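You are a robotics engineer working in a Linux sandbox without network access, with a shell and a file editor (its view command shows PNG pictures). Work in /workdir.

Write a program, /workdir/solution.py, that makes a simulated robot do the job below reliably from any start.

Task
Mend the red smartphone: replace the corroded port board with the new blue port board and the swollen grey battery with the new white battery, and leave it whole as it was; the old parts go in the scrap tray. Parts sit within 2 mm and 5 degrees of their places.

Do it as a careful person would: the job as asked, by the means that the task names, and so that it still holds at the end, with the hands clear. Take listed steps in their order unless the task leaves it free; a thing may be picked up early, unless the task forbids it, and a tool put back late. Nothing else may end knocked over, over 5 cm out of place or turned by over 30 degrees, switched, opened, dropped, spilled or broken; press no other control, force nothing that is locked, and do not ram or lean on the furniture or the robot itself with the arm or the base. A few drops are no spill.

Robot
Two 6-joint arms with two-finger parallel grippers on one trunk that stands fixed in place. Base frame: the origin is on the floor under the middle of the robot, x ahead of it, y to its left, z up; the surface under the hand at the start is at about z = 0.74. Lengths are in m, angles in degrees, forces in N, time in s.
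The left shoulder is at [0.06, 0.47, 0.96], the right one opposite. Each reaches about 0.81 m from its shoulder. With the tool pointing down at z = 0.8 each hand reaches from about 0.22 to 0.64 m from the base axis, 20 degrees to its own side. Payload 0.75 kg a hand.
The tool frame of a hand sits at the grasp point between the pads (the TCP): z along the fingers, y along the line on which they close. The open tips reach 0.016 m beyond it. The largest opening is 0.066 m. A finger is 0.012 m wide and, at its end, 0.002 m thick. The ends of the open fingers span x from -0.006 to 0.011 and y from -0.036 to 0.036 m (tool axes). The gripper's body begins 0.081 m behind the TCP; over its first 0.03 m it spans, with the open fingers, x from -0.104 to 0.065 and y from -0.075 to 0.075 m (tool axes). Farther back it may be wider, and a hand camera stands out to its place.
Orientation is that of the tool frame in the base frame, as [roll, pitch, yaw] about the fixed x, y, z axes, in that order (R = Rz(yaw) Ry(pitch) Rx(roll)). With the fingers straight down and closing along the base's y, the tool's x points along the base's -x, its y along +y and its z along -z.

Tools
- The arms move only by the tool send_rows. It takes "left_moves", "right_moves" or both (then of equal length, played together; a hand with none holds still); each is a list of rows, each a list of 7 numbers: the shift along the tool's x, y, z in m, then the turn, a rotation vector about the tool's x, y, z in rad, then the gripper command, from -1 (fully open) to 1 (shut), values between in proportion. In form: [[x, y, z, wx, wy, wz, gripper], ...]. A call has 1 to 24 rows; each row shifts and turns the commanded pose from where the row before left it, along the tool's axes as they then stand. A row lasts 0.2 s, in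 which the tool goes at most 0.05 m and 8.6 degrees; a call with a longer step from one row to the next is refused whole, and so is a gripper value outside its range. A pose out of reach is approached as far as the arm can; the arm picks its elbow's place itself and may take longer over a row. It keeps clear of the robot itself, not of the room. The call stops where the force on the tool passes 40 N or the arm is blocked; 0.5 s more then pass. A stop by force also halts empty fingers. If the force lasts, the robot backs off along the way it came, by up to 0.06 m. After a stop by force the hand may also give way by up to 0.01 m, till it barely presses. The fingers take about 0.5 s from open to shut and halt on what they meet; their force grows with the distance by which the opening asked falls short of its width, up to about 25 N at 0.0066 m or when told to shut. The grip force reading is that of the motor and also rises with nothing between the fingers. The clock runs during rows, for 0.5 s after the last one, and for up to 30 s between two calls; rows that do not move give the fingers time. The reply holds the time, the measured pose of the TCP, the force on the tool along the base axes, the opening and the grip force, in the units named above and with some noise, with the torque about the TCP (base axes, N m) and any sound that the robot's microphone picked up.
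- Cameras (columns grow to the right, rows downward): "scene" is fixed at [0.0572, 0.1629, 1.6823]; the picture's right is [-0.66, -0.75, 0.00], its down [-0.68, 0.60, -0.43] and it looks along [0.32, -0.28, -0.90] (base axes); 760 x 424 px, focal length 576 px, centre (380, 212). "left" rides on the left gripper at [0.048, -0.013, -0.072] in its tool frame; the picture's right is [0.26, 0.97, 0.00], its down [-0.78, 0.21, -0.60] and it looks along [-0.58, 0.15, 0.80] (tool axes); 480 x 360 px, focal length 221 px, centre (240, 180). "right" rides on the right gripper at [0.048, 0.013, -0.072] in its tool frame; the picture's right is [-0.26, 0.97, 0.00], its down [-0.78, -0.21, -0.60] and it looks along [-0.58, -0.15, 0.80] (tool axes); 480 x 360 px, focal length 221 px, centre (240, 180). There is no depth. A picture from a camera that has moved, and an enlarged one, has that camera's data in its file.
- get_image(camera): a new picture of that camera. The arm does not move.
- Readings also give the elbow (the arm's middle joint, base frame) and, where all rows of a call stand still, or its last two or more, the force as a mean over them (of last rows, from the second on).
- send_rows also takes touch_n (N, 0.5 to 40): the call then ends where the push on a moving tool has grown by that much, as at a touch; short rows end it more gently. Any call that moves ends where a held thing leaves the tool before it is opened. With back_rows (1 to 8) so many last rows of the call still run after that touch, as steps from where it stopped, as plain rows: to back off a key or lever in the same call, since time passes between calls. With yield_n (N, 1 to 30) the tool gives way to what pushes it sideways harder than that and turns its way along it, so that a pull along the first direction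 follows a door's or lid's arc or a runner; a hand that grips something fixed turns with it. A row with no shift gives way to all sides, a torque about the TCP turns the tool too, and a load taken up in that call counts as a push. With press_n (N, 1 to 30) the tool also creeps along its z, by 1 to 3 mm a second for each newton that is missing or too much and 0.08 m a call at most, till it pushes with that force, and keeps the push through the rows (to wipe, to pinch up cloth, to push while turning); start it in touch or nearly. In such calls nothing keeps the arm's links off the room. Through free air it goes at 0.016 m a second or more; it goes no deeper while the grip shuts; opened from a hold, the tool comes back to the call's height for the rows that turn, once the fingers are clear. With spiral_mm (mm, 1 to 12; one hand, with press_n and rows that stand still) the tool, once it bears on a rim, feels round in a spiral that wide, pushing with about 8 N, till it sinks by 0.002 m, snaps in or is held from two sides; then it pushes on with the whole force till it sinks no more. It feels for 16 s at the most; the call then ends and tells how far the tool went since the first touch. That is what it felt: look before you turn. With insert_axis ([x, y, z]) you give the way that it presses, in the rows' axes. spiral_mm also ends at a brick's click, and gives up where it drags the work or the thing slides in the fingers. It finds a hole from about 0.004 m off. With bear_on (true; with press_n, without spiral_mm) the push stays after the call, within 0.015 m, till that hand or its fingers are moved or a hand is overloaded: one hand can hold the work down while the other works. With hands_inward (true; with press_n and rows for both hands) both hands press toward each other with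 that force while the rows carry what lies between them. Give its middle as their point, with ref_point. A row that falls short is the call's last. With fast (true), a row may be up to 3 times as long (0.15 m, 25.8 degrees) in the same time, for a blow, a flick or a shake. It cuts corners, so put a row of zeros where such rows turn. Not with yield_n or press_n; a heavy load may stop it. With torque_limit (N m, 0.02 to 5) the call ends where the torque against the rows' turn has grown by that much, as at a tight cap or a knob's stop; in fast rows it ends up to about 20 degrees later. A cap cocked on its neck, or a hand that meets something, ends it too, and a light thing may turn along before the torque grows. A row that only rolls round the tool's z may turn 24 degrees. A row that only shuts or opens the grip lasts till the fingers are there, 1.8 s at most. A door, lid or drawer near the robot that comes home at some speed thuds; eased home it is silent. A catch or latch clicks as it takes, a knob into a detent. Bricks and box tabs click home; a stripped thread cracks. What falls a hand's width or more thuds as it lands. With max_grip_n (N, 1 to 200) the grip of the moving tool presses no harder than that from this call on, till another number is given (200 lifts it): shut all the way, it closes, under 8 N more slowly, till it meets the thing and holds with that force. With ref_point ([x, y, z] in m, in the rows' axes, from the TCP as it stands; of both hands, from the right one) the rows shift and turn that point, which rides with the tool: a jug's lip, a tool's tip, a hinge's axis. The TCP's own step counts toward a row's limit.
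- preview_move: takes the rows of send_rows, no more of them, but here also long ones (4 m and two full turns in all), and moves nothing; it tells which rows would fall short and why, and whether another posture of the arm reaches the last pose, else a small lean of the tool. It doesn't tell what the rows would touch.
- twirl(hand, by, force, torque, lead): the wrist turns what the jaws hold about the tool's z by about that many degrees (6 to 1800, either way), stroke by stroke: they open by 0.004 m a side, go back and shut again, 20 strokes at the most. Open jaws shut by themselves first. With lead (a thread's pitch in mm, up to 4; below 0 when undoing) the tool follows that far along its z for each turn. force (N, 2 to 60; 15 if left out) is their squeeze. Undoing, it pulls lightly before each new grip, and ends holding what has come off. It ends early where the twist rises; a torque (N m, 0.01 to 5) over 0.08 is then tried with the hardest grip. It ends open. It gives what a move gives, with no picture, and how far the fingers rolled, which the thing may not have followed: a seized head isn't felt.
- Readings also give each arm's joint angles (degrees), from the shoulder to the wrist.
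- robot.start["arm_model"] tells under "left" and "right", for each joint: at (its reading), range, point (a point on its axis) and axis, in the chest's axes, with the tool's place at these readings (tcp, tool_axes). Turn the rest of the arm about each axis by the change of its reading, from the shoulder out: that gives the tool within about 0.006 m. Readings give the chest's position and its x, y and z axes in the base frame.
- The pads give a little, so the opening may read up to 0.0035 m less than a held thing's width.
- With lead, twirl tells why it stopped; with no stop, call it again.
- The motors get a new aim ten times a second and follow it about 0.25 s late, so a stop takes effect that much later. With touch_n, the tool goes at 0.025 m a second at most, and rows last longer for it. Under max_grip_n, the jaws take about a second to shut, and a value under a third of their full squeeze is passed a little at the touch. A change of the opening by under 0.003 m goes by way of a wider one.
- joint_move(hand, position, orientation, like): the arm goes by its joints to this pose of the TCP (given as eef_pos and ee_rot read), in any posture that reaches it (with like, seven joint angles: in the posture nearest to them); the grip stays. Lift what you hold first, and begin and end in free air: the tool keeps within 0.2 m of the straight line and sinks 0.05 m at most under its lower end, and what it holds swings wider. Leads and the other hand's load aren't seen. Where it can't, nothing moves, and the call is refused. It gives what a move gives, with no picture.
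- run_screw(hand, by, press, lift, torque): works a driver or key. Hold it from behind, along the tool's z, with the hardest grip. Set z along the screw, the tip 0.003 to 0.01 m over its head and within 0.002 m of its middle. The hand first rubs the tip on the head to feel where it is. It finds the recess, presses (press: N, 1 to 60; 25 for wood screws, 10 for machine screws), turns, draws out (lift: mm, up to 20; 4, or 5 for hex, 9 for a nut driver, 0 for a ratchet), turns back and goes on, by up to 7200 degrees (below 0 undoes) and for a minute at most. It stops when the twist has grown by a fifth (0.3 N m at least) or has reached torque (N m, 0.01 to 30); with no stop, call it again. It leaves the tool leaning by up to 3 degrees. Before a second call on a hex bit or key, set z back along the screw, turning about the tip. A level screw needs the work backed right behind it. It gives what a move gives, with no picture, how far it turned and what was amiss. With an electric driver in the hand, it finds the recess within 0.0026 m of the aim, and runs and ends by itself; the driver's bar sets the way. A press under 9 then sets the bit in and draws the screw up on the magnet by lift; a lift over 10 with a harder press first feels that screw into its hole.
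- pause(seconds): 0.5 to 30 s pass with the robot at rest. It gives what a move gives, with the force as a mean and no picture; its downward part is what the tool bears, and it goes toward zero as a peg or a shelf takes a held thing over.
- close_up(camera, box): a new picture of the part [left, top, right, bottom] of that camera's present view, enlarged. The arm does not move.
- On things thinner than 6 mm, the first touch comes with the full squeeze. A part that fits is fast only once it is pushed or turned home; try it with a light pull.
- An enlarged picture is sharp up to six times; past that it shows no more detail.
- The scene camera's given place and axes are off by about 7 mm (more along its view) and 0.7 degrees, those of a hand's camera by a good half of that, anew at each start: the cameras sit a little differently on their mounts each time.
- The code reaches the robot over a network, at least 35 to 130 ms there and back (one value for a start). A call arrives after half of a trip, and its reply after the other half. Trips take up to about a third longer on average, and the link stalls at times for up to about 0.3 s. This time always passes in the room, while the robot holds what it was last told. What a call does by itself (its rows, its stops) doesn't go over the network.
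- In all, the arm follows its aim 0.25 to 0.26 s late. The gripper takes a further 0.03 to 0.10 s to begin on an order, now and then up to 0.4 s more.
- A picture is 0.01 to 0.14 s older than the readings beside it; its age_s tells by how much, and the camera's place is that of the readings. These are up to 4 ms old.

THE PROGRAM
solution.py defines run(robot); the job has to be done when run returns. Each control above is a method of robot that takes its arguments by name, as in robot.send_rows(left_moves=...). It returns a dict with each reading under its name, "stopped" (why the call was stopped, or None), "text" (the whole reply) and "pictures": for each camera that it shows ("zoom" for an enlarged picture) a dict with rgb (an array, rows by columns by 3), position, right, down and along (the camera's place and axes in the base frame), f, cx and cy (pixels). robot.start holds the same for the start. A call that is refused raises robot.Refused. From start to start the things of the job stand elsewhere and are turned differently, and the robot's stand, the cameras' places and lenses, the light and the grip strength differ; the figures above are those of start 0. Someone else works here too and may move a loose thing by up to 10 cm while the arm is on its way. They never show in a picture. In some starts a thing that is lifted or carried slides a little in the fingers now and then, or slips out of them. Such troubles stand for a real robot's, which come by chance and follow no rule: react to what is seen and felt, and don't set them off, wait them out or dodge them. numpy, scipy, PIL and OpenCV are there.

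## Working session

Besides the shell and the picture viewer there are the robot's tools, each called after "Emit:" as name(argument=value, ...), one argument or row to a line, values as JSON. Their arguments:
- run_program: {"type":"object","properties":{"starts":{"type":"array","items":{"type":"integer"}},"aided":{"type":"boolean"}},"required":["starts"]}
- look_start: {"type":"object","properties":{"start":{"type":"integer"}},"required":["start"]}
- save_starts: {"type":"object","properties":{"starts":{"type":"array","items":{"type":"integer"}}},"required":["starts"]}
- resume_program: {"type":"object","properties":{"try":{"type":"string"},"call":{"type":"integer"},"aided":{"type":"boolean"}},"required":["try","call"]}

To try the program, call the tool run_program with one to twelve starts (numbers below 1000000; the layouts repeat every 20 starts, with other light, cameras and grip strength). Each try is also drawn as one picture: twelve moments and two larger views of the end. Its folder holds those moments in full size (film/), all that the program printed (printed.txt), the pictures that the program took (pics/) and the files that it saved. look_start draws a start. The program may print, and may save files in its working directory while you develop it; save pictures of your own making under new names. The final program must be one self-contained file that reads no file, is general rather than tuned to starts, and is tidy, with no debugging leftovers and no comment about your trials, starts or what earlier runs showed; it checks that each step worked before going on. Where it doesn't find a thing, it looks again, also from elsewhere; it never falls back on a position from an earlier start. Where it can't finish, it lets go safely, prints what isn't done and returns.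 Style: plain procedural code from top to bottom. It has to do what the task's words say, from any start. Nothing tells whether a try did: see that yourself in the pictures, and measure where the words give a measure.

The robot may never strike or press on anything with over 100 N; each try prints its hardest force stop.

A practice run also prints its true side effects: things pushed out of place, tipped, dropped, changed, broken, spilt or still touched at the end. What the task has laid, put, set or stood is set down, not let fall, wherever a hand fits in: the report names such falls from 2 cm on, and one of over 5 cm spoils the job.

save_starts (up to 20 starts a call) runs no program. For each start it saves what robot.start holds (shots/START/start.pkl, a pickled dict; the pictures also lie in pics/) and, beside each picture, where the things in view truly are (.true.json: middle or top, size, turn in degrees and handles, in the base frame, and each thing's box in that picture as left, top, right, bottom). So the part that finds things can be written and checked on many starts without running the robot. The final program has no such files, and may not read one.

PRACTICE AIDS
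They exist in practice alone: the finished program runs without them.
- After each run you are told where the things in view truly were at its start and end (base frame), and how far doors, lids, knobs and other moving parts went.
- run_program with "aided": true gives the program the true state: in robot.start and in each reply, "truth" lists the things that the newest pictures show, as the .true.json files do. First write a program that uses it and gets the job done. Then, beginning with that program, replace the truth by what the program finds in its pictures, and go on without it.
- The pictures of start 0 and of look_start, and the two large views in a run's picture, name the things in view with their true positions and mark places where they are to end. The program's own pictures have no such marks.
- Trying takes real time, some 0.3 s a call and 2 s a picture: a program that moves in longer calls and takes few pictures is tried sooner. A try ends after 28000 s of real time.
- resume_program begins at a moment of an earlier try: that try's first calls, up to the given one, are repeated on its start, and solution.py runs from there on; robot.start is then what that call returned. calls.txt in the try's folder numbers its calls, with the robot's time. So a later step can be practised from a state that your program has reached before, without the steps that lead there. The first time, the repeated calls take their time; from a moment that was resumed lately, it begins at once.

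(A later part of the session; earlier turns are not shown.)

Emit:
run_program(
  starts=[2,20,21,23,24,25,26,27,28,29,30,32],
)

```text
start 2: the program ran to its end; ended at 309 s after 332 calls; force stops 0; side effects: none; picture: runs/016_start2/film.png
truly, at the start (base frame, m): new blue port board middle [0.308, -0.125, 0.756], turned -90.0 degrees; new white battery middle [0.418, -0.125, 0.757], turned -90.0 degrees; red back cover middle [0.363, 0.0, 0.776], turned -90.0 degrees; scrap tray top [0.398, 0.215, 0.752], turned -90.0 degrees; clamped phone middle [0.363, 0.0, 0.764], turned -90.0 degrees; blue work board middle [0.363, 0.0, 0.747], turned -90.0 degrees; scrap tray middle [0.398, 0.215, 0.757], turned -90.0 degrees; repair leaflet middle [0.632, -0.021, 0.873], turned -85.0 degrees
truly, at the end (base frame, m): new blue port board middle [0.316, 0.0, 0.774], turned -90.0 degrees; new white battery middle [0.358, 0.0, 0.775], turned -90.0 degrees; black speaker bar middle [0.315, 0.0, 0.778], turned -89.0 degrees; red back cover middle [0.363, 0.0, 0.776], turned -90.0 degrees; corroded port board middle [0.368, 0.219, 0.753], turned -90.0 degrees; swollen grey battery middle [0.412, 0.219, 0.754], turned -91.0 degrees; scrap tray top [0.398, 0.221, 0.752], turned -90.0 degrees; scrap tray middle [0.398, 0.221, 0.757], turned -90.0 degrees; clamped phone middle [0.363, 0.0, 0.764], turned -90.0 degrees; blue work board middle [0.363, 0.0, 0.747], turned -90.0 degrees
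ue 108 0.95 [  55.11 -124.85    6.81    0.22   -0.06    0.06]
   m118 c252 new battery  True 108 0.95 [  55.26 -124.79    6.75    0.23   -0.02    0.09]
   m120 c259 new battery HELD True 91 0.94 [  55.36 -124.4    20.75    0.53    0.09    0.14]
  picked c259 right lean 0 [ 0.97  0.13 -0.12] 48.7
   m123 c265 phone  True 114 0.93 [ 0.25 -0.01 -0.    0.05  0.18  0.16]
   m125 c268 phone  True 136 0.96 [ 0.26  0.02 -0.01 -0.04  0.22  0.16]
   m126 c269 new battery HELD True 91 0.94 [-5.85 -0.68 35.89 -0.04  0.58  0.24]
  w c269 [-1.35 -0.71 11.28 -0.    0.36  0.08]
   m128 c283 phone  True 133 1.0 [ 0.21 -0.01 -0.02 -0.17  0.13  0.19]
   m129 c284 new battery HELD True 87 0.9 [-4.39  0.39 25.13 -0.11  0.07  0.22]
  w c284 [ 0.24  0.34  0.54  0.06 -0.06  0.04]
  bear c285 -3
   m131 c286 phone  True 131 0.98 [ 0.21  0.01 -0.01 -0.17  0.18  0.2 ]
   m132 c287 new battery HELD True 88 0.91 [-4.33  0.42 25.11 -0.1   0.16  0.23]
  w c287 [ 0.28  0.35  0.51  0.07 -0.02  0.02]
   m134 c291 phone  True 154 0.94 [ 0.1  -0.08 -0.09 -0.12  0.18  0.15]
   m135 c292 new battery  True 106 0.93 [-4.48  0.28 25.1  -0.13  0.15  0.16]
=> c292 True [ 0.24  0.33  0.58 -0.01 -0.03  0.01]
== c292 back cover in the phone
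   m137 c295 back cover  True 144 1.0 [  -0.99 -235.3     0.22   -0.12   -0.18    0.39]
   m140 c301 back cover  True 123 1.0 [  -0.69 -235.38    0.26   -0.17    0.08    0.36]
   m142 c307 back cover HELD True 106 0.96 [  -1.89 -235.75   15.15   -0.04    0.45    0.64]
  picked c307 right lean 0 [-0.13  0.15  1.64] 58.7
   m145 c313 phone  True 27 1.0 [ 0.06 -0.97 -0.07 -0.   -0.    0.24]
   m147 c316 phone  True 24 1.0 [-0.24 -0.03 -0.01 -0.01  0.03  0.06]
   m148 c316 back cover HELD True 108 0.98 [ 0.06 -1.75 35.14  0.39  0.25  0.03]
  w c316 [ 0.27 -1.72 11.85  0.39  0.22 -0.03]
  !c320 ['heard: snap']
   m150 c322 phone  True 72 1.0 [ 0.2  -0.1  -0.06  0.02  0.22  0.09]
   m151 c322 back cover HELD True 105 0.97 [-0.49  0.05 23.54  0.25 -0.12  0.09]
  w c322 [-0.79  0.16  0.29  0.23 -0.35 -0.01]
  bear c323 -3
   m153 c325 phone  True 71 0.99 [ 0.25 -0.07 -0.1   0.01  0.25  0.18]
   m154 c325 back cover HELD True 106 0.98 [-0.54  0.11 23.48  0.08 -0.08  0.18]
  w c325 [-0.89  0.18  0.27  0.07 -0.32  0.01]
   m156 c329 phone  True 107 0.95 [-0.27 -0.07 -0.24  0.04  0.31  0.14]
   m157 c330 back cover  True 116 0.94 [ 0.48 -0.   23.04 -1.1   0.07  0.1 ]
=> c330 True [ 0.63  0.09 -0.02 -1.14 -0.24 -0.03]
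the phone is mended and the old parts are in the scrap tray

start 20: the program ran to its end; ended at 341 s after 373 calls; force stops 0; side effects: none; picture: runs/016_start20/film.png
truly, at the start (base frame, m): new blue port board middle [0.308, -0.125, 0.756], turned -90.0 degrees; new white battery middle [0.418, -0.125, 0.757], turned -90.0 degrees; red back cover middle [0.363, 0.0, 0.776], turned -90.0 degrees; scrap tray top [0.398, 0.215, 0.752], turned -90.0 degrees; clamped phone middle [0.363, 0.0, 0.764], turned -90.0 degrees; blue work board middle [0.363, 0.0, 0.747], turned -90.0 degrees; repair leaflet middle [0.653, -0.074, 0.873], turned -87.0 degrees; scrap tray middle [0.398, 0.215, 0.757], turned -90.0 degrees
truly, at the end (base frame, m): new blue port board middle [0.316, 0.0, 0.774], turned -90.0 degrees; black speaker bar middle [0.316, 0.0, 0.778], turned -90.0 degrees; red back cover middle [0.363, 0.0, 0.776], turned -90.0 degrees; corroded port board middle [0.368, 0.215, 0.753], turned -90.0 degrees; swollen grey battery middle [0.412, 0.217, 0.754], turned -91.0 degrees; scrap tray top [0.398, 0.217, 0.752], turned -91.0 degrees; scrap tray middle [0.398, 0.217, 0.757], turned -91.0 degrees; clamped phone middle [0.363, 0.0, 0.764], turned -90.0 degrees; blue work board middle [0.363, 0.0, 0.747], turned -90.0 degrees
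ery HELD True 85 0.88 [-4.46  0.18 24.86 -0.07  0.19  0.07]
  w c303 [ 0.02 -0.06  0.13  0.17 -0.12  0.09]
  bear c304 -3
   m140 c305 phone  True 142 0.99 [ 0.25  0.13  0.09 -0.18  0.3   0.04]
   m141 c306 new battery HELD True 85 0.88 [-4.55  0.21 24.86  0.05  0.18  0.08]
  w c306 [-0.03  0.01  0.14  0.23 -0.12  0.04]
   m143 c310 phone  True 129 0.99 [ 0.23  0.18 -0.31 -0.04  0.25  0.05]
   m144 c311 new battery  True 102 0.89 [-4.54  0.3  24.41 -0.04  0.17  0.09]
=> c311 True [ 0.02  0.1   0.09  0.01 -0.08  0.04]
== c311 back cover in the phone
   m146 c314 back cover  True 144 1.0 [  -0.28 -234.61    0.13   -0.06   -0.27   -0.1 ]
   m149 c319 back cover  False 8 0.07 [  -6.2  -239.99    0.26    0.06   -1.09   -6.14]
trouble with the back cover: the back cover is no longer where it was
== c321 back cover in the phone
   m151 c323 back cover  False 7 0.05 [   4.38 -238.      0.23   -0.09   -0.48   -8.64]
   m153 c324 back cover  False 7 0.05 [   4.3  -240.47   -0.76    4.61   -1.58   -4.87]
the back cover is not where it was; searching
   m155 c327 back cover  True 143 0.99 [  48.57 -265.29    0.35   -0.15    0.08   -0.33]
   m156 c328 back cover  True 120 0.83 [  48.48 -265.2     0.59   -0.02   -0.15  179.67]
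   m158 c331 back cover  True 144 1.0 [  48.26 -265.82    0.11   -0.06   -0.12   -0.31]
   m161 c337 back cover  True 124 1.0 [  48.89 -265.73    0.01   -0.26    0.09   -0.38]
   m163 c345 back cover HELD True 109 1.0 [  47.79 -266.41   13.86   -0.24    0.38   -0.46]
  picked c345 right lean 0 [-0.6   0.15  1.48] 58.7
   m166 c351 phone  True 27 1.0 [0.23 0.21 0.   0.   0.   0.02]
   m168 c354 phone  True 26 1.0 [ 0.04  0.26 -0.05 -0.01  0.01 -0.03]
   m169 c355 back cover HELD True 109 1.0 [ 0.01  0.78 35.87 -0.1  -0.02  0.09]
  w c355 [-0.04  0.52 12.61 -0.1  -0.04  0.12]
   m171 c361 phone  True 72 1.0 [0.3  0.15 0.01 0.01 0.21 0.03]
   m172 c362 back cover HELD True 109 1.0 [ 0.33  0.25 23.92  0.11 -0.15 -0.09]
  w c362 [-0.06  0.1   0.61  0.1  -0.36 -0.12]
  !c363 ['heard: snap']
  bear c363 -3
   m174 c365 phone  True 72 1.0 [ 0.38  0.08 -0.06  0.01  0.18  0.06]
   m175 c366 back cover HELD True 109 1.0 [ 0.48  0.15 23.36  0.07 -0.07 -0.1 ]
  w c366 [ 0.03  0.07  0.12  0.07 -0.25 -0.16]
   m177 c370 phone  True 110 1.0 [ 0.29  0.14 -0.01 -0.01  0.27  0.05]
   m178 c371 back cover  True 125 0.99 [ 0.43  0.16 23.03 -0.63  0.07 -0.11]
=> c371 True [ 0.03  0.02 -0.25 -0.62 -0.2  -0.15]
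the phone is mended and the old parts are in the scrap tray

start 21: the program ran to its end; ended at 391 s after 389 calls; force stops 0; side effects: none; picture: runs/016_start21/film.png
truly, at the start (base frame, m): new blue port board middle [0.358, -0.125, 0.756], turned -90.0 degrees; new white battery middle [0.468, -0.125, 0.757], turned -90.0 degrees; red back cover middle [0.413, 0.0, 0.776], turned -90.0 degrees; scrap tray top [0.448, 0.215, 0.752], turned -90.0 degrees; clamped phone middle [0.413, 0.0, 0.764], turned -90.0 degrees; blue work board middle [0.413, 0.0, 0.747], turned -90.0 degrees; scrap tray middle [0.448, 0.215, 0.757], turned -90.0 degrees; repair leaflet middle [0.719, 0.017, 0.873], turned -96.0 degrees
truly, at the end (base frame, m): new blue port board middle [0.365, 0.0, 0.774], turned -90.0 degrees; new white battery middle [0.408, 0.0, 0.775], turned -90.0 degrees; black speaker bar middle [0.366, 0.0, 0.778], turned -89.0 degrees; red back cover middle [0.413, 0.0, 0.776], turned -90.0 degrees; corroded port board middle [0.418, 0.217, 0.753], turned -90.0 degrees; swollen grey battery middle [0.461, 0.216, 0.754], turned -90.0 degrees; scrap tray top [0.449, 0.217, 0.752], turned -90.0 degrees; scrap tray middle [0.449, 0.217, 0.757], turned -90.0 degrees; clamped phone middle [0.413, 0.0, 0.764], turned -90.0 degrees; blue work board middle [0.413, 0.0, 0.747], turned -90.0 degrees
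.9 [-4.93 -0.48 33.2   0.01 -0.06  0.05]
  w c321 [-0.36 -0.69  8.66  0.1  -0.25 -0.05]
   m128 c324 phone  True 115 0.93 [-0.03  0.25  0.2  -0.16  0.06  0.18]
   m129 c325 new battery HELD True 83 0.86 [-4.16  2.82 28.52  0.18  0.07  0.07]
  w c325 [ 0.75  2.5   3.72  0.33  0.01 -0.12]
   m131 c328 phone  True 89 0.93 [ 0.25  0.24 -0.1  -0.15  0.15 -0.  ]
   m132 c329 new battery HELD True 86 0.9 [-4.59  0.43 33.11 -0.09  0.07  0.42]
  w c329 [-0.02  0.11  8.6   0.06 -0.08  0.42]
   m134 c331 phone  True 109 0.92 [-0.18  0.21  0.24 -0.13  0.03  0.19]
   m135 c332 new battery HELD True 82 0.85 [-4.84  0.6  25.16 -0.22  0.18  0.05]
  w c332 [ 0.22  0.35  0.32 -0.09  0.15 -0.13]
  bear c333 -3
   m137 c334 phone  True 118 0.92 [-0.32  0.22  0.36 -0.07 -0.03  0.23]
   m138 c335 new battery HELD True 85 0.89 [-4.64  0.58 25.08 -0.16  0.12 -0.05]
  w c335 [ 0.59  0.35  0.12 -0.09  0.14 -0.29]
   m140 c339 phone  True 86 0.86 [ 0.22  0.17 -0.17 -0.04  0.18  0.06]
   m141 c340 new battery  True 103 0.9 [-4.71  0.49 24.85 -0.03  0.1  -0.07]
=> c340 True [-0.11  0.3   0.41  0.02 -0.08 -0.13]
== c340 back cover in the phone
   l142 c342 right True 166 0.89 jump [-0.42  0.4  -1.51] tip [ -19.14 -233.44   41.49]
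   m143 c343 back cover  True 139 0.97 [  -1.41 -235.35    0.38   -0.04   -0.25    0.11]
   m146 c349 back cover  True 124 1.0 [  -1.06 -235.31    0.4    -0.13   -0.08    0.09]
   m148 c361 back cover HELD True 111 1.0 [  -0.49 -236.19   17.11   -0.48    0.1     0.36]
  picked c361 right lean 4 [0.49 0.04 0.91] 59.1
   m151 c367 phone  True 30 1.0 [ 0.22  0.41  0.22 -0.01  0.04 -0.09]
   m153 c370 phone  True 27 1.0 [ 0.21  0.1   0.25 -0.01  0.05 -0.06]
   m154 c371 back cover HELD True 111 1.0 [-0.59  0.01 33.87  0.1   0.25  0.23]
  w c371 [-0.83 -0.1  10.32  0.11  0.2   0.3 ]
   m156 c377 phone  True 68 0.94 [ 0.43  0.13 -0.11  0.02  0.16 -0.06]
   m157 c378 back cover HELD True 105 0.95 [-0.46  0.1  24.33  0.06 -0.16 -0.28]
  w c378 [-0.96 -0.02  1.14  0.04 -0.32 -0.21]
  !c379 ['heard: snap']
  bear c379 -3
   m159 c381 phone  True 68 0.93 [ 0.51  0.11 -0.06  0.01  0.13 -0.02]
   m160 c382 back cover HELD True 109 0.99 [ 0.11  0.27 23.38  0.2  -0.07 -0.21]
  w c382 [-0.46  0.17  0.15  0.19 -0.2  -0.19]
   m162 c386 phone  True 94 0.94 [ 0.47  0.17 -0.33  0.01  0.19  0.03]
   m163 c387 back cover  True 126 1.0 [-0.06  0.27 23.15 -0.17 -0.18 -0.23]
=> c387 True [-0.61  0.11  0.18 -0.18 -0.37 -0.26]
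the phone is mended and the old parts are in the scrap tray

start 23: the program ran to its end; ended at 363 s after 384 calls; force stops 0; side effects: none; picture: runs/016_start23/film.png
truly, at the start (base frame, m): new blue port board middle [0.308, -0.125, 0.756], turned -90.0 degrees; new white battery middle [0.418, -0.125, 0.757], turned -90.0 degrees; red back cover middle [0.363, 0.0, 0.776], turned -90.0 degrees; scrap tray top [0.398, 0.215, 0.752], turned -90.0 degrees; scrap tray middle [0.398, 0.215, 0.757], turned -90.0 degrees; clamped phone middle [0.363, 0.0, 0.764], turned -90.0 degrees; blue work board middle [0.363, 0.0, 0.747], turned -90.0 degrees; repair leaflet middle [0.657, -0.024, 0.873], turned -93.0 degrees
truly, at the end (base frame, m): new blue port board middle [0.316, 0.001, 0.774], turned -90.0 degrees; black speaker bar middle [0.315, 0.0, 0.778], turned -90.0 degrees; red back cover middle [0.363, 0.0, 0.776], turned -90.0 degrees; corroded port board middle [0.369, 0.214, 0.753], turned -90.0 degrees; swollen grey battery middle [0.413, 0.215, 0.754], turned -90.0 degrees; scrap tray top [0.398, 0.215, 0.752], turned -90.0 degrees; scrap tray middle [0.398, 0.215, 0.757], turned -90.0 degrees; clamped phone middle [0.363, 0.0, 0.764], turned -90.0 degrees; blue work board middle [0.363, 0.0, 0.747], turned -90.0 degrees
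ttery  True 105 0.92 [  55.13 -124.92    6.41    0.16    0.      0.03]
   m124 c289 new battery  True 103 0.9 [  55.27 -124.8     6.65    0.21    0.05    0.07]
   m126 c304 new battery HELD True 86 0.89 [  54.24 -125.14   22.42    0.08    0.39    0.02]
  picked c304 right lean 0 [ 0.55  0.04 -0.6 ] 48.9
   m129 c310 phone  True 115 0.97 [ 0.13  0.42  0.12 -0.07  0.15 -0.05]
   m131 c313 phone  True 118 0.98 [ 0.22  0.6   0.28  0.03  0.12 -0.01]
   m132 c314 new battery HELD True 88 0.91 [-5.78  0.46 35.33 -0.13  0.23 -0.  ]
  w c314 [-1.18 -0.12 10.43 -0.16  0.11  0.01]
   m134 c330 phone  True 120 1.0 [ 0.15  0.36  0.03 -0.22  0.19 -0.13]
   m135 c331 new battery HELD True 88 0.91 [-4.65  0.07 24.9  -0.01  0.12 -0.02]
  w c331 [ 0.01 -0.4   0.26  0.21 -0.07  0.1 ]
  bear c332 -3
   m137 c333 phone  True 141 1.0 [ 0.21  0.34  0.06 -0.17  0.23 -0.17]
   m138 c334 new battery HELD True 88 0.91 [-4.41  0.22 24.9   0.19  0.21 -0.03]
  w c334 [ 0.18 -0.21  0.22  0.36 -0.02  0.14]
   m140 c338 phone  True 163 0.99 [ 0.1   0.31  0.03 -0.15  0.27 -0.08]
   m141 c339 new battery  True 103 0.9 [-4.51  0.24 24.86 -0.    0.19  0.07]
=> c339 True [ 0.18 -0.14  0.21  0.15 -0.07  0.15]
== c339 back cover in the phone
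   m143 c342 back cover  True 144 1.0 [  -0.45 -234.11    0.2    -0.12   -0.27    0.19]
   m146 c348 back cover  True 124 1.0 [  -0.2  -234.11    0.23   -0.27   -0.02    0.18]
   m148 c357 back cover HELD True 110 1.0 [   4.41 -232.96   16.96    0.72   -0.51    0.66]
  picked c357 right lean 0 [-0.39 -0.04  1.46] 58.7
   m151 c363 phone  True 30 1.0 [ 0.09  0.35  0.    0.    0.01 -0.21]
   m153 c366 phone  True 28 1.0 [-0.2   0.35 -0.08 -0.01  0.02 -0.17]
   m154 c367 back cover HELD True 110 1.0 [-2.16 -2.61 32.33 -0.79  0.54 -0.03]
  w c367 [-1.96 -2.97  9.11 -0.78  0.51  0.14]
   m156 c372 phone  True 75 1.0 [ 0.44  0.31 -0.05  0.03  0.3  -0.12]
   m157 c373 back cover HELD True 109 1.0 [ 0.25  0.84 24.05  0.19 -0.02 -0.15]
  w c373 [-0.32  0.54  0.79  0.16 -0.32 -0.03]
  !c374 ['heard: snap']
  bear c374 -3
   m159 c376 phone  True 74 1.0 [ 0.42  0.32 -0.01 -0.    0.25 -0.17]
   m160 c377 back cover HELD True 109 1.0 [ 0.55  0.44 23.16  0.02  0.2  -0.21]
  w c377 [ 0.02  0.12 -0.13  0.02 -0.05 -0.04]
   m162 c381 phone  True 116 1.0 [ 0.19  0.3  -0.07  0.03  0.29 -0.1 ]
   m163 c382 back cover  True 124 1.0 [ 0.16  0.33 23.14 -0.67  0.05 -0.15]
=> c382 True [-0.14  0.05 -0.09 -0.7  -0.24 -0.05]
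the phone is mended and the old parts are in the scrap tray

start 24: the program ran to its end; ended at 294 s after 335 calls; force stops 0; side effects: none; picture: runs/016_start24/film.png
truly, at the start (base frame, m): new blue port board middle [0.308, -0.175, 0.756], turned -90.0 degrees; new white battery middle [0.418, -0.175, 0.757], turned -90.0 degrees; red back cover middle [0.363, -0.05, 0.776], turned -90.0 degrees; scrap tray top [0.398, 0.165, 0.752], turned -90.0 degrees; scrap tray middle [0.398, 0.165, 0.757], turned -90.0 degrees; clamped phone middle [0.363, -0.05, 0.764], turned -90.0 degrees; blue work board middle [0.363, -0.05, 0.747], turned -90.0 degrees; repair leaflet middle [0.661, -0.038, 0.873], turned -90.0 degrees
truly, at the end (base frame, m): red back cover middle [0.363, -0.05, 0.776], turned -90.0 degrees; corroded port board middle [0.368, 0.166, 0.753], turned -91.0 degrees; swollen grey battery middle [0.413, 0.168, 0.754], turned -91.0 degrees; scrap tray top [0.398, 0.168, 0.752], turned -90.0 degrees; scrap tray middle [0.398, 0.168, 0.757], turned -90.0 degrees; clamped phone middle [0.363, -0.05, 0.764], turned -90.0 degrees; blue work board middle [0.363, -0.05, 0.747], turned -90.0 degrees
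 True 107 0.94 [  55.21 -124.83    6.6     0.22   -0.03    0.04]
   m113 c253 new battery  True 107 0.94 [  55.26 -124.82    6.65    0.22    0.03    0.04]
   m115 c260 new battery HELD True 92 0.93 [  55.76 -125.68   20.92    0.04   -0.07   -0.05]
  picked c260 right lean 0 [-0.06  0.22 -0.44] 49.1
   m118 c266 phone  True 133 0.99 [ 0.2  -0.02  0.11 -0.07  0.16  0.1 ]
   m120 c269 phone  True 114 0.99 [ 0.47  0.32  0.68 -0.03  0.2   0.07]
   m121 c270 new battery HELD True 91 0.92 [-4.73  0.23 35.06 -0.11  0.35  0.33]
  w c270 [-0.42 -0.11  9.76 -0.07  0.15  0.26]
   m123 c275 phone  True 89 0.96 [ 0.16 -0.13  0.15  0.03  0.34 -0.02]
   m124 c276 new battery HELD True 88 0.89 [-4.11  0.23 26.7  -0.02  0.    0.12]
  w c276 [ 0.47  0.38  1.92 -0.05 -0.33  0.13]
  bear c277 -3
   m126 c278 phone  True 137 0.99 [ 0.19 -0.04  0.24 -0.12  0.27  0.06]
   m127 c279 new battery HELD True 88 0.89 [-4.19  0.18 25.1   0.03  0.24 -0.09]
  w c279 [ 0.4   0.17  0.24  0.15 -0.02 -0.15]
   m129 c283 phone  True 159 0.99 [ 0.13 -0.05  0.05 -0.07  0.22  0.07]
   m130 c284 new battery  True 106 0.93 [-4.35  0.13 24.98 -0.09  0.23 -0.07]
=> c284 True [ 0.32  0.15  0.31 -0.03  0.01 -0.14]
== c284 back cover in the phone
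   m132 c287 back cover  True 144 1.0 [  -0.43 -234.89    0.11   -0.01   -0.22    0.11]
   m135 c293 back cover  True 121 1.0 [  -0.08 -234.93    0.17   -0.23    0.08    0.04]
   m137 c300 back cover HELD True 106 1.0 [  -0.6  -235.28   15.42   -0.09    0.27    0.08]
  picked c300 right lean 0 [-0.92  0.23  1.36] 59.0
   m140 c306 phone  True 27 1.0 [ 0.13  0.29  0.02  0.   -0.    0.1 ]
   m142 c309 phone  True 27 1.0 [ 0.13  0.03 -0.02 -0.    0.    0.06]
   m143 c310 back cover HELD True 106 1.0 [ 0.96  0.4  36.3   0.12  0.21 -0.05]
  w c310 [ 0.84  0.37 13.02  0.12  0.21 -0.11]
   m145 c323 phone  True 71 1.0 [ 0.27 -0.11  0.07  0.    0.27  0.08]
   m146 c324 back cover HELD True 105 0.99 [ 0.21 -0.29 24.18 -0.    0.15 -0.02]
  w c324 [-0.18 -0.18  0.8  -0.   -0.12 -0.1 ]
  !c325 ['heard: snap']
  bear c325 -3
   m148 c327 phone  True 72 1.0 [ 0.41 -0.15  0.06  0.    0.27 -0.  ]
   m149 c328 back cover HELD True 106 1.0 [ 0.66 -0.04 23.26 -0.03  0.34 -0.11]
  w c328 [ 0.15  0.11 -0.1  -0.03  0.07 -0.1 ]
   m151 c332 phone  True 108 0.98 [ 0.33 -0.04 -0.12 -0.03  0.3   0.09]
   m152 c333 back cover  True 119 0.98 [ 0.27  0.02 23.18 -0.25  0.23 -0.04]
=> c333 True [-0.18  0.05 -0.   -0.21 -0.06 -0.13]
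the phone is mended and the old parts are in the scrap tray

start 25: the program ran to its end; ended at 417 s after 430 calls; force stops 0; side effects: none; picture: runs/016_start25/film.png
truly, at the start (base frame, m): new blue port board middle [0.308, -0.175, 0.756], turned -90.0 degrees; new white battery middle [0.418, -0.175, 0.757], turned -90.0 degrees; red back cover middle [0.363, -0.05, 0.776], turned -90.0 degrees; scrap tray top [0.398, 0.165, 0.752], turned -90.0 degrees; clamped phone middle [0.363, -0.05, 0.764], turned -90.0 degrees; scrap tray middle [0.398, 0.165, 0.757], turned -90.0 degrees; blue work board middle [0.363, -0.05, 0.747], turned -90.0 degrees; repair leaflet middle [0.654, -0.151, 0.873], turned -86.0 degrees
truly, at the end (base frame, m): new blue port board middle [0.318, -0.048, 0.774], turned -90.0 degrees; new white battery middle [0.376, -0.103, 0.758], turned -90.0 degrees; black speaker bar middle [0.317, -0.048, 0.778], turned -90.0 degrees; red back cover middle [0.365, -0.283, 0.753], turned -90.0 degrees; corroded port board middle [0.37, 0.176, 0.753], turned -90.0 degrees; swollen grey battery middle [0.414, 0.145, 0.754], turned -90.0 degrees; scrap tray top [0.4, 0.169, 0.752], turned -90.0 degrees; scrap tray middle [0.4, 0.169, 0.757], turned -90.0 degrees; clamped phone middle [0.365, -0.048, 0.764], turned -89.0 degrees; blue work board middle [0.364, -0.048, 0.747], turned -90.0 degrees
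tery is not where it was; searching
   m128 c282 new battery  True 103 0.9 [ 11.69 -53.12   7.38  17.64   0.04   0.73]
   m129 c283 new battery  True 96 0.84 [   7.42  -53.18    7.31  -17.6    -0.04 -179.29]
   m131 c286 new battery  True 104 0.91 [ 11.45 -53.1    7.37  17.52   0.07   0.82]
   l132 c289 right True 66 0.96 jump [-0.2   1.14  1.04] tip [ 11.4  -51.07  18.18]
   m133 c290 new battery  True 102 0.89 [ 11.82 -53.2    7.71  17.58   0.19   0.78]
trouble with the new battery: the fingers did not get down beside the new battery
== c303 new battery in the phone
   l134 c305 right True 125 0.82 jump [-0.34 -1.1  -0.94] tip [ 10.96 -54.2   40.21]
   m135 c306 new battery  True 103 0.9 [ 11.77 -53.2    7.29  17.49   0.14   0.61]
   m137 c310 new battery  True 102 0.89 [ 11.89 -53.26   7.64  17.5    0.25   0.67]
trouble with the new battery: the fingers did not get down beside the new battery
== c324 new battery in the phone
   l138 c326 right True 123 0.82 jump [-0.77 -0.83 -1.15] tip [ 11.31 -54.73  37.02]
   m139 c327 new battery  True 104 0.91 [ 11.85 -53.11   7.24  17.51   0.16   0.48]
   m141 c331 new battery  True 102 0.89 [ 12.06 -53.3    7.57  17.44   0.31   0.51]
trouble with the new battery: the fingers did not get down beside the new battery
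== c343 new battery in the phone
   m143 c346 new battery  True 104 0.91 [ 11.94 -53.32   7.19  17.41   0.19   0.35]
   m145 c350 new battery  True 102 0.89 [ 12.11 -53.34   7.51  17.39   0.29   0.41]
trouble with the new battery: the fingers did not get down beside the new battery
== c363 new battery in the phone
   m147 c366 new battery  True 104 0.91 [ 12.01 -53.37   7.14  17.29   0.23   0.31]
   m149 c370 new battery  True 102 0.89 [ 12.33 -53.43   7.52  17.25   0.33   0.34]
trouble with the new battery: the fingers did not get down beside the new battery
== c391 new battery in the phone
   m151 c394 new battery  True 104 0.91 [ 11.96 -53.32   7.2   17.34   0.14   0.34]
   m153 c398 new battery  True 102 0.89 [ 12.17 -53.5    7.54  17.18   0.38   0.45]
trouble with the new battery: the fingers did not get down beside the new battery
== c410 new battery in the phone
   m155 c413 new battery  True 104 0.91 [ 12.12 -53.54   7.1   17.12   0.23   0.4 ]
   m157 c417 new battery  True 102 0.89 [ 12.17 -53.61   7.45  17.07   0.38   0.48]
trouble with the new battery: the fingers did not get down beside the new battery
not done: the new battery is not in the phone
not done: the back cover is not in the phone

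start 26: the program ran to its end; ended at 379 s after 414 calls; force stops 0; side effects: none; picture: runs/016_start26/film.png
truly, at the start (base frame, m): new blue port board middle [0.308, -0.225, 0.756], turned -90.0 degrees; new white battery middle [0.418, -0.225, 0.757], turned -90.0 degrees; red back cover middle [0.363, -0.1, 0.776], turned -90.0 degrees; scrap tray top [0.398, 0.115, 0.752], turned -90.0 degrees; scrap tray middle [0.398, 0.115, 0.757], turned -90.0 degrees; clamped phone middle [0.363, -0.1, 0.764], turned -90.0 degrees; blue work board middle [0.363, -0.1, 0.747], turned -90.0 degrees; repair leaflet middle [0.644, -0.183, 0.873], turned -94.0 degrees
truly, at the end (base frame, m): red back cover middle [0.363, -0.1, 0.776], turned -90.0 degrees; corroded port board middle [0.369, 0.111, 0.753], turned -90.0 degrees; swollen grey battery middle [0.413, 0.111, 0.754], turned -89.0 degrees; scrap tray top [0.399, 0.111, 0.752], turned -89.0 degrees; clamped phone middle [0.363, -0.1, 0.764], turned -90.0 degrees; blue work board middle [0.363, -0.1, 0.747], turned -90.0 degrees; scrap tray middle [0.399, 0.111, 0.757], turned -89.0 degrees; repair leaflet middle [0.644, -0.183, 0.873], turned -94.0 degrees
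3 [-3.59  0.75 36.74  0.09  0.23 -0.24]
  w c346 [ 0.79  0.33 12.08  0.12 -0.01 -0.17]
   m150 c352 phone  True 132 0.89 [ 0.31  0.41  0.04 -0.08  0.23 -0.11]
   m151 c353 new battery HELD True 88 0.91 [-5.21  0.75 25.03 -0.23  0.26 -0.28]
  w c353 [-0.72  0.3   0.37 -0.15  0.03 -0.17]
  bear c354 -3
   m153 c355 phone  True 129 0.87 [ 0.3   0.4   0.08 -0.1   0.26 -0.11]
   m154 c356 new battery HELD True 89 0.92 [-4.92  0.77 25.   -0.21  0.2  -0.2 ]
  w c356 [-0.44  0.32  0.29 -0.1  -0.06 -0.09]
   m156 c360 phone  True 164 0.98 [ 0.33  0.35  0.02 -0.1   0.32 -0.1 ]
   m157 c361 new battery  True 107 0.94 [-4.92  0.73 25.   -0.03  0.21 -0.16]
=> c361 True [-0.48  0.33  0.36  0.07 -0.1  -0.06]
== c361 back cover in the phone
   m159 c363 back cover  False 8 0.06 [  -5.05 -229.48   -0.     -1.13    0.05   -4.03]
   m161 c364 back cover  False 12 0.09 [  -4.1  -229.28    2.85   -0.81    6.29   -3.74]
the back cover is not where it was; searching
   m163 c367 back cover  True 119 0.99 [  41.23 -207.69   -0.14   -0.15   -0.2     0.61]
   m164 c367 back cover  False 17 0.13 [  38.7  -212.21    1.58   -0.06    1.07 -179.62]
   m166 c370 back cover  True 144 1.0 [  41.11 -207.76   -0.09   -0.02   -0.21    0.61]
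   m169 c376 back cover  True 125 0.99 [  41.5  -207.77   -0.05   -0.18    0.13    0.64]
   m171 c384 back cover HELD True 110 1.0 [  40.1  -208.69   14.75   -0.35    0.57    0.53]
  picked c384 right lean 0 [-0.4   0.02  1.17] 58.7
   l172 c387 right True 114 0.78 jump [-1.1   0.43 -0.57] tip [-2.14  1.81 42.33]
   m174 c390 phone  True 28 1.0 [-0.11  0.88 -0.08 -0.01  0.03 -0.17]
   m176 c393 phone  True 31 0.97 [-0.11  0.39 -0.03 -0.   -0.   -0.14]
   m177 c394 back cover HELD True 109 1.0 [-1.46  1.33 35.58 -0.07 -0.02  0.19]
  w c394 [-1.35  0.94 12.32 -0.07 -0.02  0.33]
   m179 c402 phone  True 74 1.0 [ 0.47  0.37 -0.11  0.03  0.32 -0.09]
   m180 c403 back cover HELD True 110 1.0 [ 0.99  0.75 24.04  0.25 -0.19 -0.3 ]
  w c403 [ 0.39  0.4   0.85  0.22 -0.51 -0.2 ]
  !c404 ['heard: snap']
  bear c404 -3
   m182 c406 phone  True 74 1.0 [ 0.55  0.38 -0.07  0.01  0.31 -0.08]
   m183 c407 back cover HELD True 106 0.96 [ 0.65  0.57 23.42  0.29  0.07 -0.03]
  w c407 [-0.03  0.19  0.18  0.28 -0.24  0.05]
   m185 c411 phone  True 114 1.0 [ 0.32  0.37 -0.07 -0.01  0.33 -0.05]
   m186 c412 back cover  True 123 0.98 [ 0.25  0.42 23.18 -0.29  0.11 -0.03]
=> c412 True [-0.2   0.05 -0.05 -0.28 -0.22  0.02]
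the phone is mended and the old parts are in the scrap tray

start 27: the program ran to its end; ended at 342 s after 380 calls; force stops 0; side effects: none; picture: runs/016_start27/film.png
truly, at the start (base frame, m): new blue port board middle [0.408, -0.125, 0.756], turned -90.0 degrees; new white battery middle [0.518, -0.125, 0.757], turned -90.0 degrees; red back cover middle [0.463, 0.0, 0.776], turned -90.0 degrees; scrap tray top [0.498, 0.215, 0.752], turned -90.0 degrees; clamped phone middle [0.463, 0.0, 0.764], turned -90.0 degrees; blue work board middle [0.463, 0.0, 0.747], turned -90.0 degrees; scrap tray middle [0.498, 0.215, 0.757], turned -90.0 degrees; repair leaflet middle [0.721, 0.113, 0.873], turned -91.0 degrees
truly, at the end (base frame, m): new blue port board middle [0.416, 0.0, 0.774], turned -90.0 degrees; black speaker bar middle [0.415, 0.0, 0.778], turned -90.0 degrees; red back cover middle [0.463, 0.0, 0.776], turned -90.0 degrees; corroded port board middle [0.468, 0.215, 0.753], turned -90.0 degrees; swollen grey battery middle [0.513, 0.215, 0.754], turned -90.0 degrees; scrap tray top [0.498, 0.216, 0.752], turned -90.0 degrees; scrap tray middle [0.498, 0.216, 0.757], turned -90.0 degrees; clamped phone middle [0.463, 0.0, 0.764], turned -90.0 degrees; blue work board middle [0.463, 0.0, 0.747], turned -90.0 degrees
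w battery HELD True 95 0.96 [  53.81 -125.44   20.32    0.11    0.61    0.06]
  picked c282 right lean 12 [-0.4   0.15  0.15] 49.1
   m123 c288 phone  True 92 0.99 [ 0.54 -0.1   0.12 -0.31  0.31  0.07]
   m125 c291 phone  True 105 0.99 [ 0.26  0.09 -0.06 -0.13  0.1   0.1 ]
   m126 c292 new battery HELD True 92 0.94 [-4.76  0.01 34.83 -0.27  0.44 -0.13]
  w c292 [-0.19 -0.15 10.28 -0.15  0.33 -0.23]
   m128 c308 phone  True 110 0.99 [ 0.08  0.07  0.04 -0.12  0.11  0.12]
   m129 c309 new battery HELD True 92 0.94 [-4.2   0.03 25.19 -0.04 -0.12  0.28]
  w c309 [ 0.57 -0.09  0.54  0.08 -0.23  0.15]
  bear c310 -3
   m131 c312 phone  True 111 0.99 [ 0.09  0.09  0.06 -0.1   0.13  0.15]
   m132 c313 new battery HELD True 92 0.94 [-4.38 -0.13 25.06 -0.06  0.26 -0.06]
  w c313 [ 0.38 -0.25  0.39  0.04  0.14 -0.2 ]
   m134 c317 phone  True 130 0.97 [ 0.31  0.05 -0.1  -0.12  0.25  0.02]
   m135 c318 new battery  True 107 0.94 [-4.58 -0.19 25.17 -0.05  0.26 -0.12]
=> c318 True [-0.09 -0.29  0.65  0.07  0.01 -0.14]
== c318 back cover in the phone
   l136 c320 right True 138 0.86 jump [ 0.89 -0.24 -1.34] tip [ -20.32 -235.37   44.34]
   m137 c321 back cover  True 128 0.95 [  -0.62 -235.14   -0.14   -0.5     0.61    0.05]
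   m140 c327 back cover  True 117 0.97 [  -1.41 -235.05    0.59   -0.22    0.22    0.05]
   m142 c335 back cover HELD True 101 0.94 [  -1.3  -234.7    16.16   -0.14    0.22    0.52]
  picked c335 right lean 16 [0.65 0.16 2.89] 58.9
   l143 c338 right True 94 0.99 jump [-1.38  0.    0.84] tip [-1.71  1.1  43.64]
   m145 c341 phone  True 23 1.0 [ 0.3   0.22  0.01  0.    0.01 -0.1 ]
   m147 c344 phone  True 21 1.0 [ 0.3   0.01 -0.02 -0.    0.   -0.1 ]
   m148 c345 back cover HELD True 101 0.94 [ 1.39 -1.76 34.27 -0.36  0.27 -0.13]
  w c345 [ 1.09 -1.77 10.99 -0.35  0.27 -0.03]
   m150 c368 phone  True 53 1.0 [ 0.27  0.06 -0.09  0.    0.26  0.08]
   m151 c369 back cover HELD True 103 0.95 [-0.48  0.58 24.61  0.99 -0.37  0.02]
  w c369 [-0.85  0.52  1.39  0.98 -0.62 -0.06]
  !c370 ['heard: snap']
  bear c370 -3
   m153 c372 phone  True 24 1.0 [ 0.26  0.04 -0.    0.    0.01 -0.01]
   m154 c373 back cover HELD True 103 0.95 [-0.39  0.22 23.38 -0.    0.23 -0.  ]
  w c373 [-0.65  0.18  0.08 -0.    0.23  0.01]
   m156 c377 phone  True 89 1.0 [ 0.29  0.06 -0.22  0.01  0.16  0.04]
   m157 c378 back cover  True 121 1.0 [ 0.19  0.17 23.25 -0.09  0.29  0.07]
=> c378 True [-0.17  0.11  0.18 -0.1   0.13  0.04]
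the phone is mended and the old parts are in the scrap tray

start 28: the program ran to its end; ended at 403 s after 430 calls; force stops 0; side effects: none; picture: runs/016_start28/film.png
truly, at the start (base frame, m): new blue port board middle [0.308, -0.125, 0.756], turned -90.0 degrees; new white battery middle [0.418, -0.125, 0.757], turned -90.0 degrees; red back cover middle [0.363, 0.0, 0.776], turned -90.0 degrees; scrap tray top [0.398, 0.215, 0.752], turned -90.0 degrees; clamped phone middle [0.363, 0.0, 0.764], turned -90.0 degrees; blue work board middle [0.363, 0.0, 0.747], turned -90.0 degrees; scrap tray middle [0.398, 0.215, 0.757], turned -90.0 degrees; repair leaflet middle [0.653, -0.103, 0.873], turned -79.0 degrees
truly, at the end (base frame, m): new blue port board middle [0.316, 0.0, 0.774], turned -90.0 degrees; black speaker bar middle [0.316, 0.0, 0.778], turned -90.0 degrees; red back cover middle [0.363, 0.0, 0.776], turned -90.0 degrees; corroded port board middle [0.367, 0.217, 0.753], turned -90.0 degrees; swollen grey battery middle [0.413, 0.216, 0.754], turned -91.0 degrees; scrap tray middle [0.398, 0.217, 0.757], turned -90.0 degrees; clamped phone middle [0.363, 0.0, 0.764], turned -90.0 degrees; blue work board middle [0.363, 0.0, 0.747], turned -90.0 degrees
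9  0.02  0.44  0.08]
   m151 c378 back cover HELD True 102 0.95 [-0.66  0.34 24.9  -0.22 -0.51 -0.08]
  w c378 [-1.77  0.48  1.78 -0.23 -0.95 -0.16]
   m153 c381 phone  True 24 1.0 [ 0.09 -0.12 -0.24 -0.03  0.06  0.03]
   m154 c381 back cover HELD True 106 0.97 [ 2.71 -1.91 33.44  0.07  0.95  0.16]
  w c381 [ 2.59 -1.8  10.38  0.1   0.88  0.13]
  !c389 ['heard: snap']
   m156 c391 phone  True 26 1.0 [-0.08 -0.15 -0.06 -0.01  0.02 -0.03]
   m157 c391 back cover HELD True 87 0.81 [-1.3  -0.46 25.77  0.34  1.53  0.43]
  w c391 [-1.23 -0.32  2.52  0.33  1.51  0.45]
  bear c392 -3
   m159 c394 phone  True 48 1.0 [ 0.42 -0.15 -0.28  0.03  0.09 -0.03]
   m160 c395 back cover HELD True 82 0.75 [ 0.74 -0.43 25.03  0.26  2.34  0.48]
  w c395 [ 0.28 -0.26  2.01  0.22  2.23  0.5 ]
   m162 c397 phone  True 51 1.0 [ 0.39 -0.17 -0.17  0.    0.13  0.01]
   m163 c398 back cover HELD True 81 0.74 [ 0.7  -0.44 25.07  0.24  2.35  0.47]
  w c398 [ 0.25 -0.26  1.94  0.23  2.21  0.46]
  !c399 ['heard: pop']
   m165 c401 phone  True 27 1.0 [ 0.39 -0.34 -0.01 -0.    0.01 -0.27]
   m166 c402 back cover HELD True 107 0.98 [ 1.58  0.26 33.06  0.3  -0.52 -0.41]
  w c402 [ 1.18  0.61  9.77  0.29 -0.53 -0.14]
   m168 c408 phone  True 45 1.0 [ 0.37 -0.32 -0.2   0.01  0.16 -0.14]
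   m169 c408 back cover HELD True 103 0.94 [ 0.72  1.04 30.4   0.32  0.15 -0.35]
  w c408 [ 0.26  1.36  7.3   0.31 -0.   -0.21]
  bear c409 -3
   m171 c411 phone  True 26 1.0 [ 0.37 -0.39 -0.   -0.    0.   -0.17]
   m172 c411 back cover HELD True 104 0.95 [ 0.69  0.82 30.11  0.31  0.29 -0.44]
  w c411 [ 0.32  1.21  6.81  0.31  0.28 -0.27]
   m174 c414 phone  True 28 1.0 [-0.05 -0.42 -0.12 -0.01  0.03 -0.2 ]
   m175 c414 back cover HELD True 106 0.96 [-0.99 -0.63 34.34  0.21  0.07 -0.27]
  w c414 [-0.96 -0.23 11.17  0.22  0.04 -0.07]
   m177 c418 phone  True 76 1.0 [ 0.44 -0.43 -0.15  0.03  0.3  -0.08]
   m178 c419 back cover HELD True 109 0.99 [-0.16  0.06 24.48  0.33 -0.2  -0.21]
  w c419 [-0.73  0.5   1.32  0.3  -0.5  -0.12]
  !c420 ['heard: snap']
  bear c420 -3
   m180 c422 phone  True 75 1.0 [ 0.48 -0.42 -0.15  0.01  0.33 -0.07]
   m181 c423 back cover HELD True 107 0.97 [ 0.01 -0.25 23.4   0.18  0.22 -0.19]
  w c423 [-0.61  0.17  0.25  0.17 -0.11 -0.12]
   m183 c427 phone  True 97 1.0 [ 0.36 -0.47 -0.25  0.    0.26 -0.14]
   m184 c428 back cover  True 118 0.96 [ 0.02 -0.38 23.37 -0.19  0.02 -0.24]
=> c428 True [-0.44  0.09  0.31 -0.2  -0.24 -0.09]
the phone is mended and the old parts are in the scrap tray

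start 29: the program ran to its end; ended at 376 s after 396 calls; force stops 0; side effects: none; picture: runs/016_start29/film.png
truly, at the start (base frame, m): new blue port board middle [0.358, -0.225, 0.756], turned -90.0 degrees; new white battery middle [0.468, -0.225, 0.757], turned -90.0 degrees; red back cover middle [0.413, -0.1, 0.776], turned -90.0 degrees; scrap tray top [0.448, 0.115, 0.752], turned -90.0 degrees; scrap tray middle [0.448, 0.115, 0.757], turned -90.0 degrees; clamped phone middle [0.413, -0.1, 0.764], turned -90.0 degrees; blue work board middle [0.413, -0.1, 0.747], turned -90.0 degrees; repair leaflet middle [0.674, -0.16, 0.873], turned -91.0 degrees
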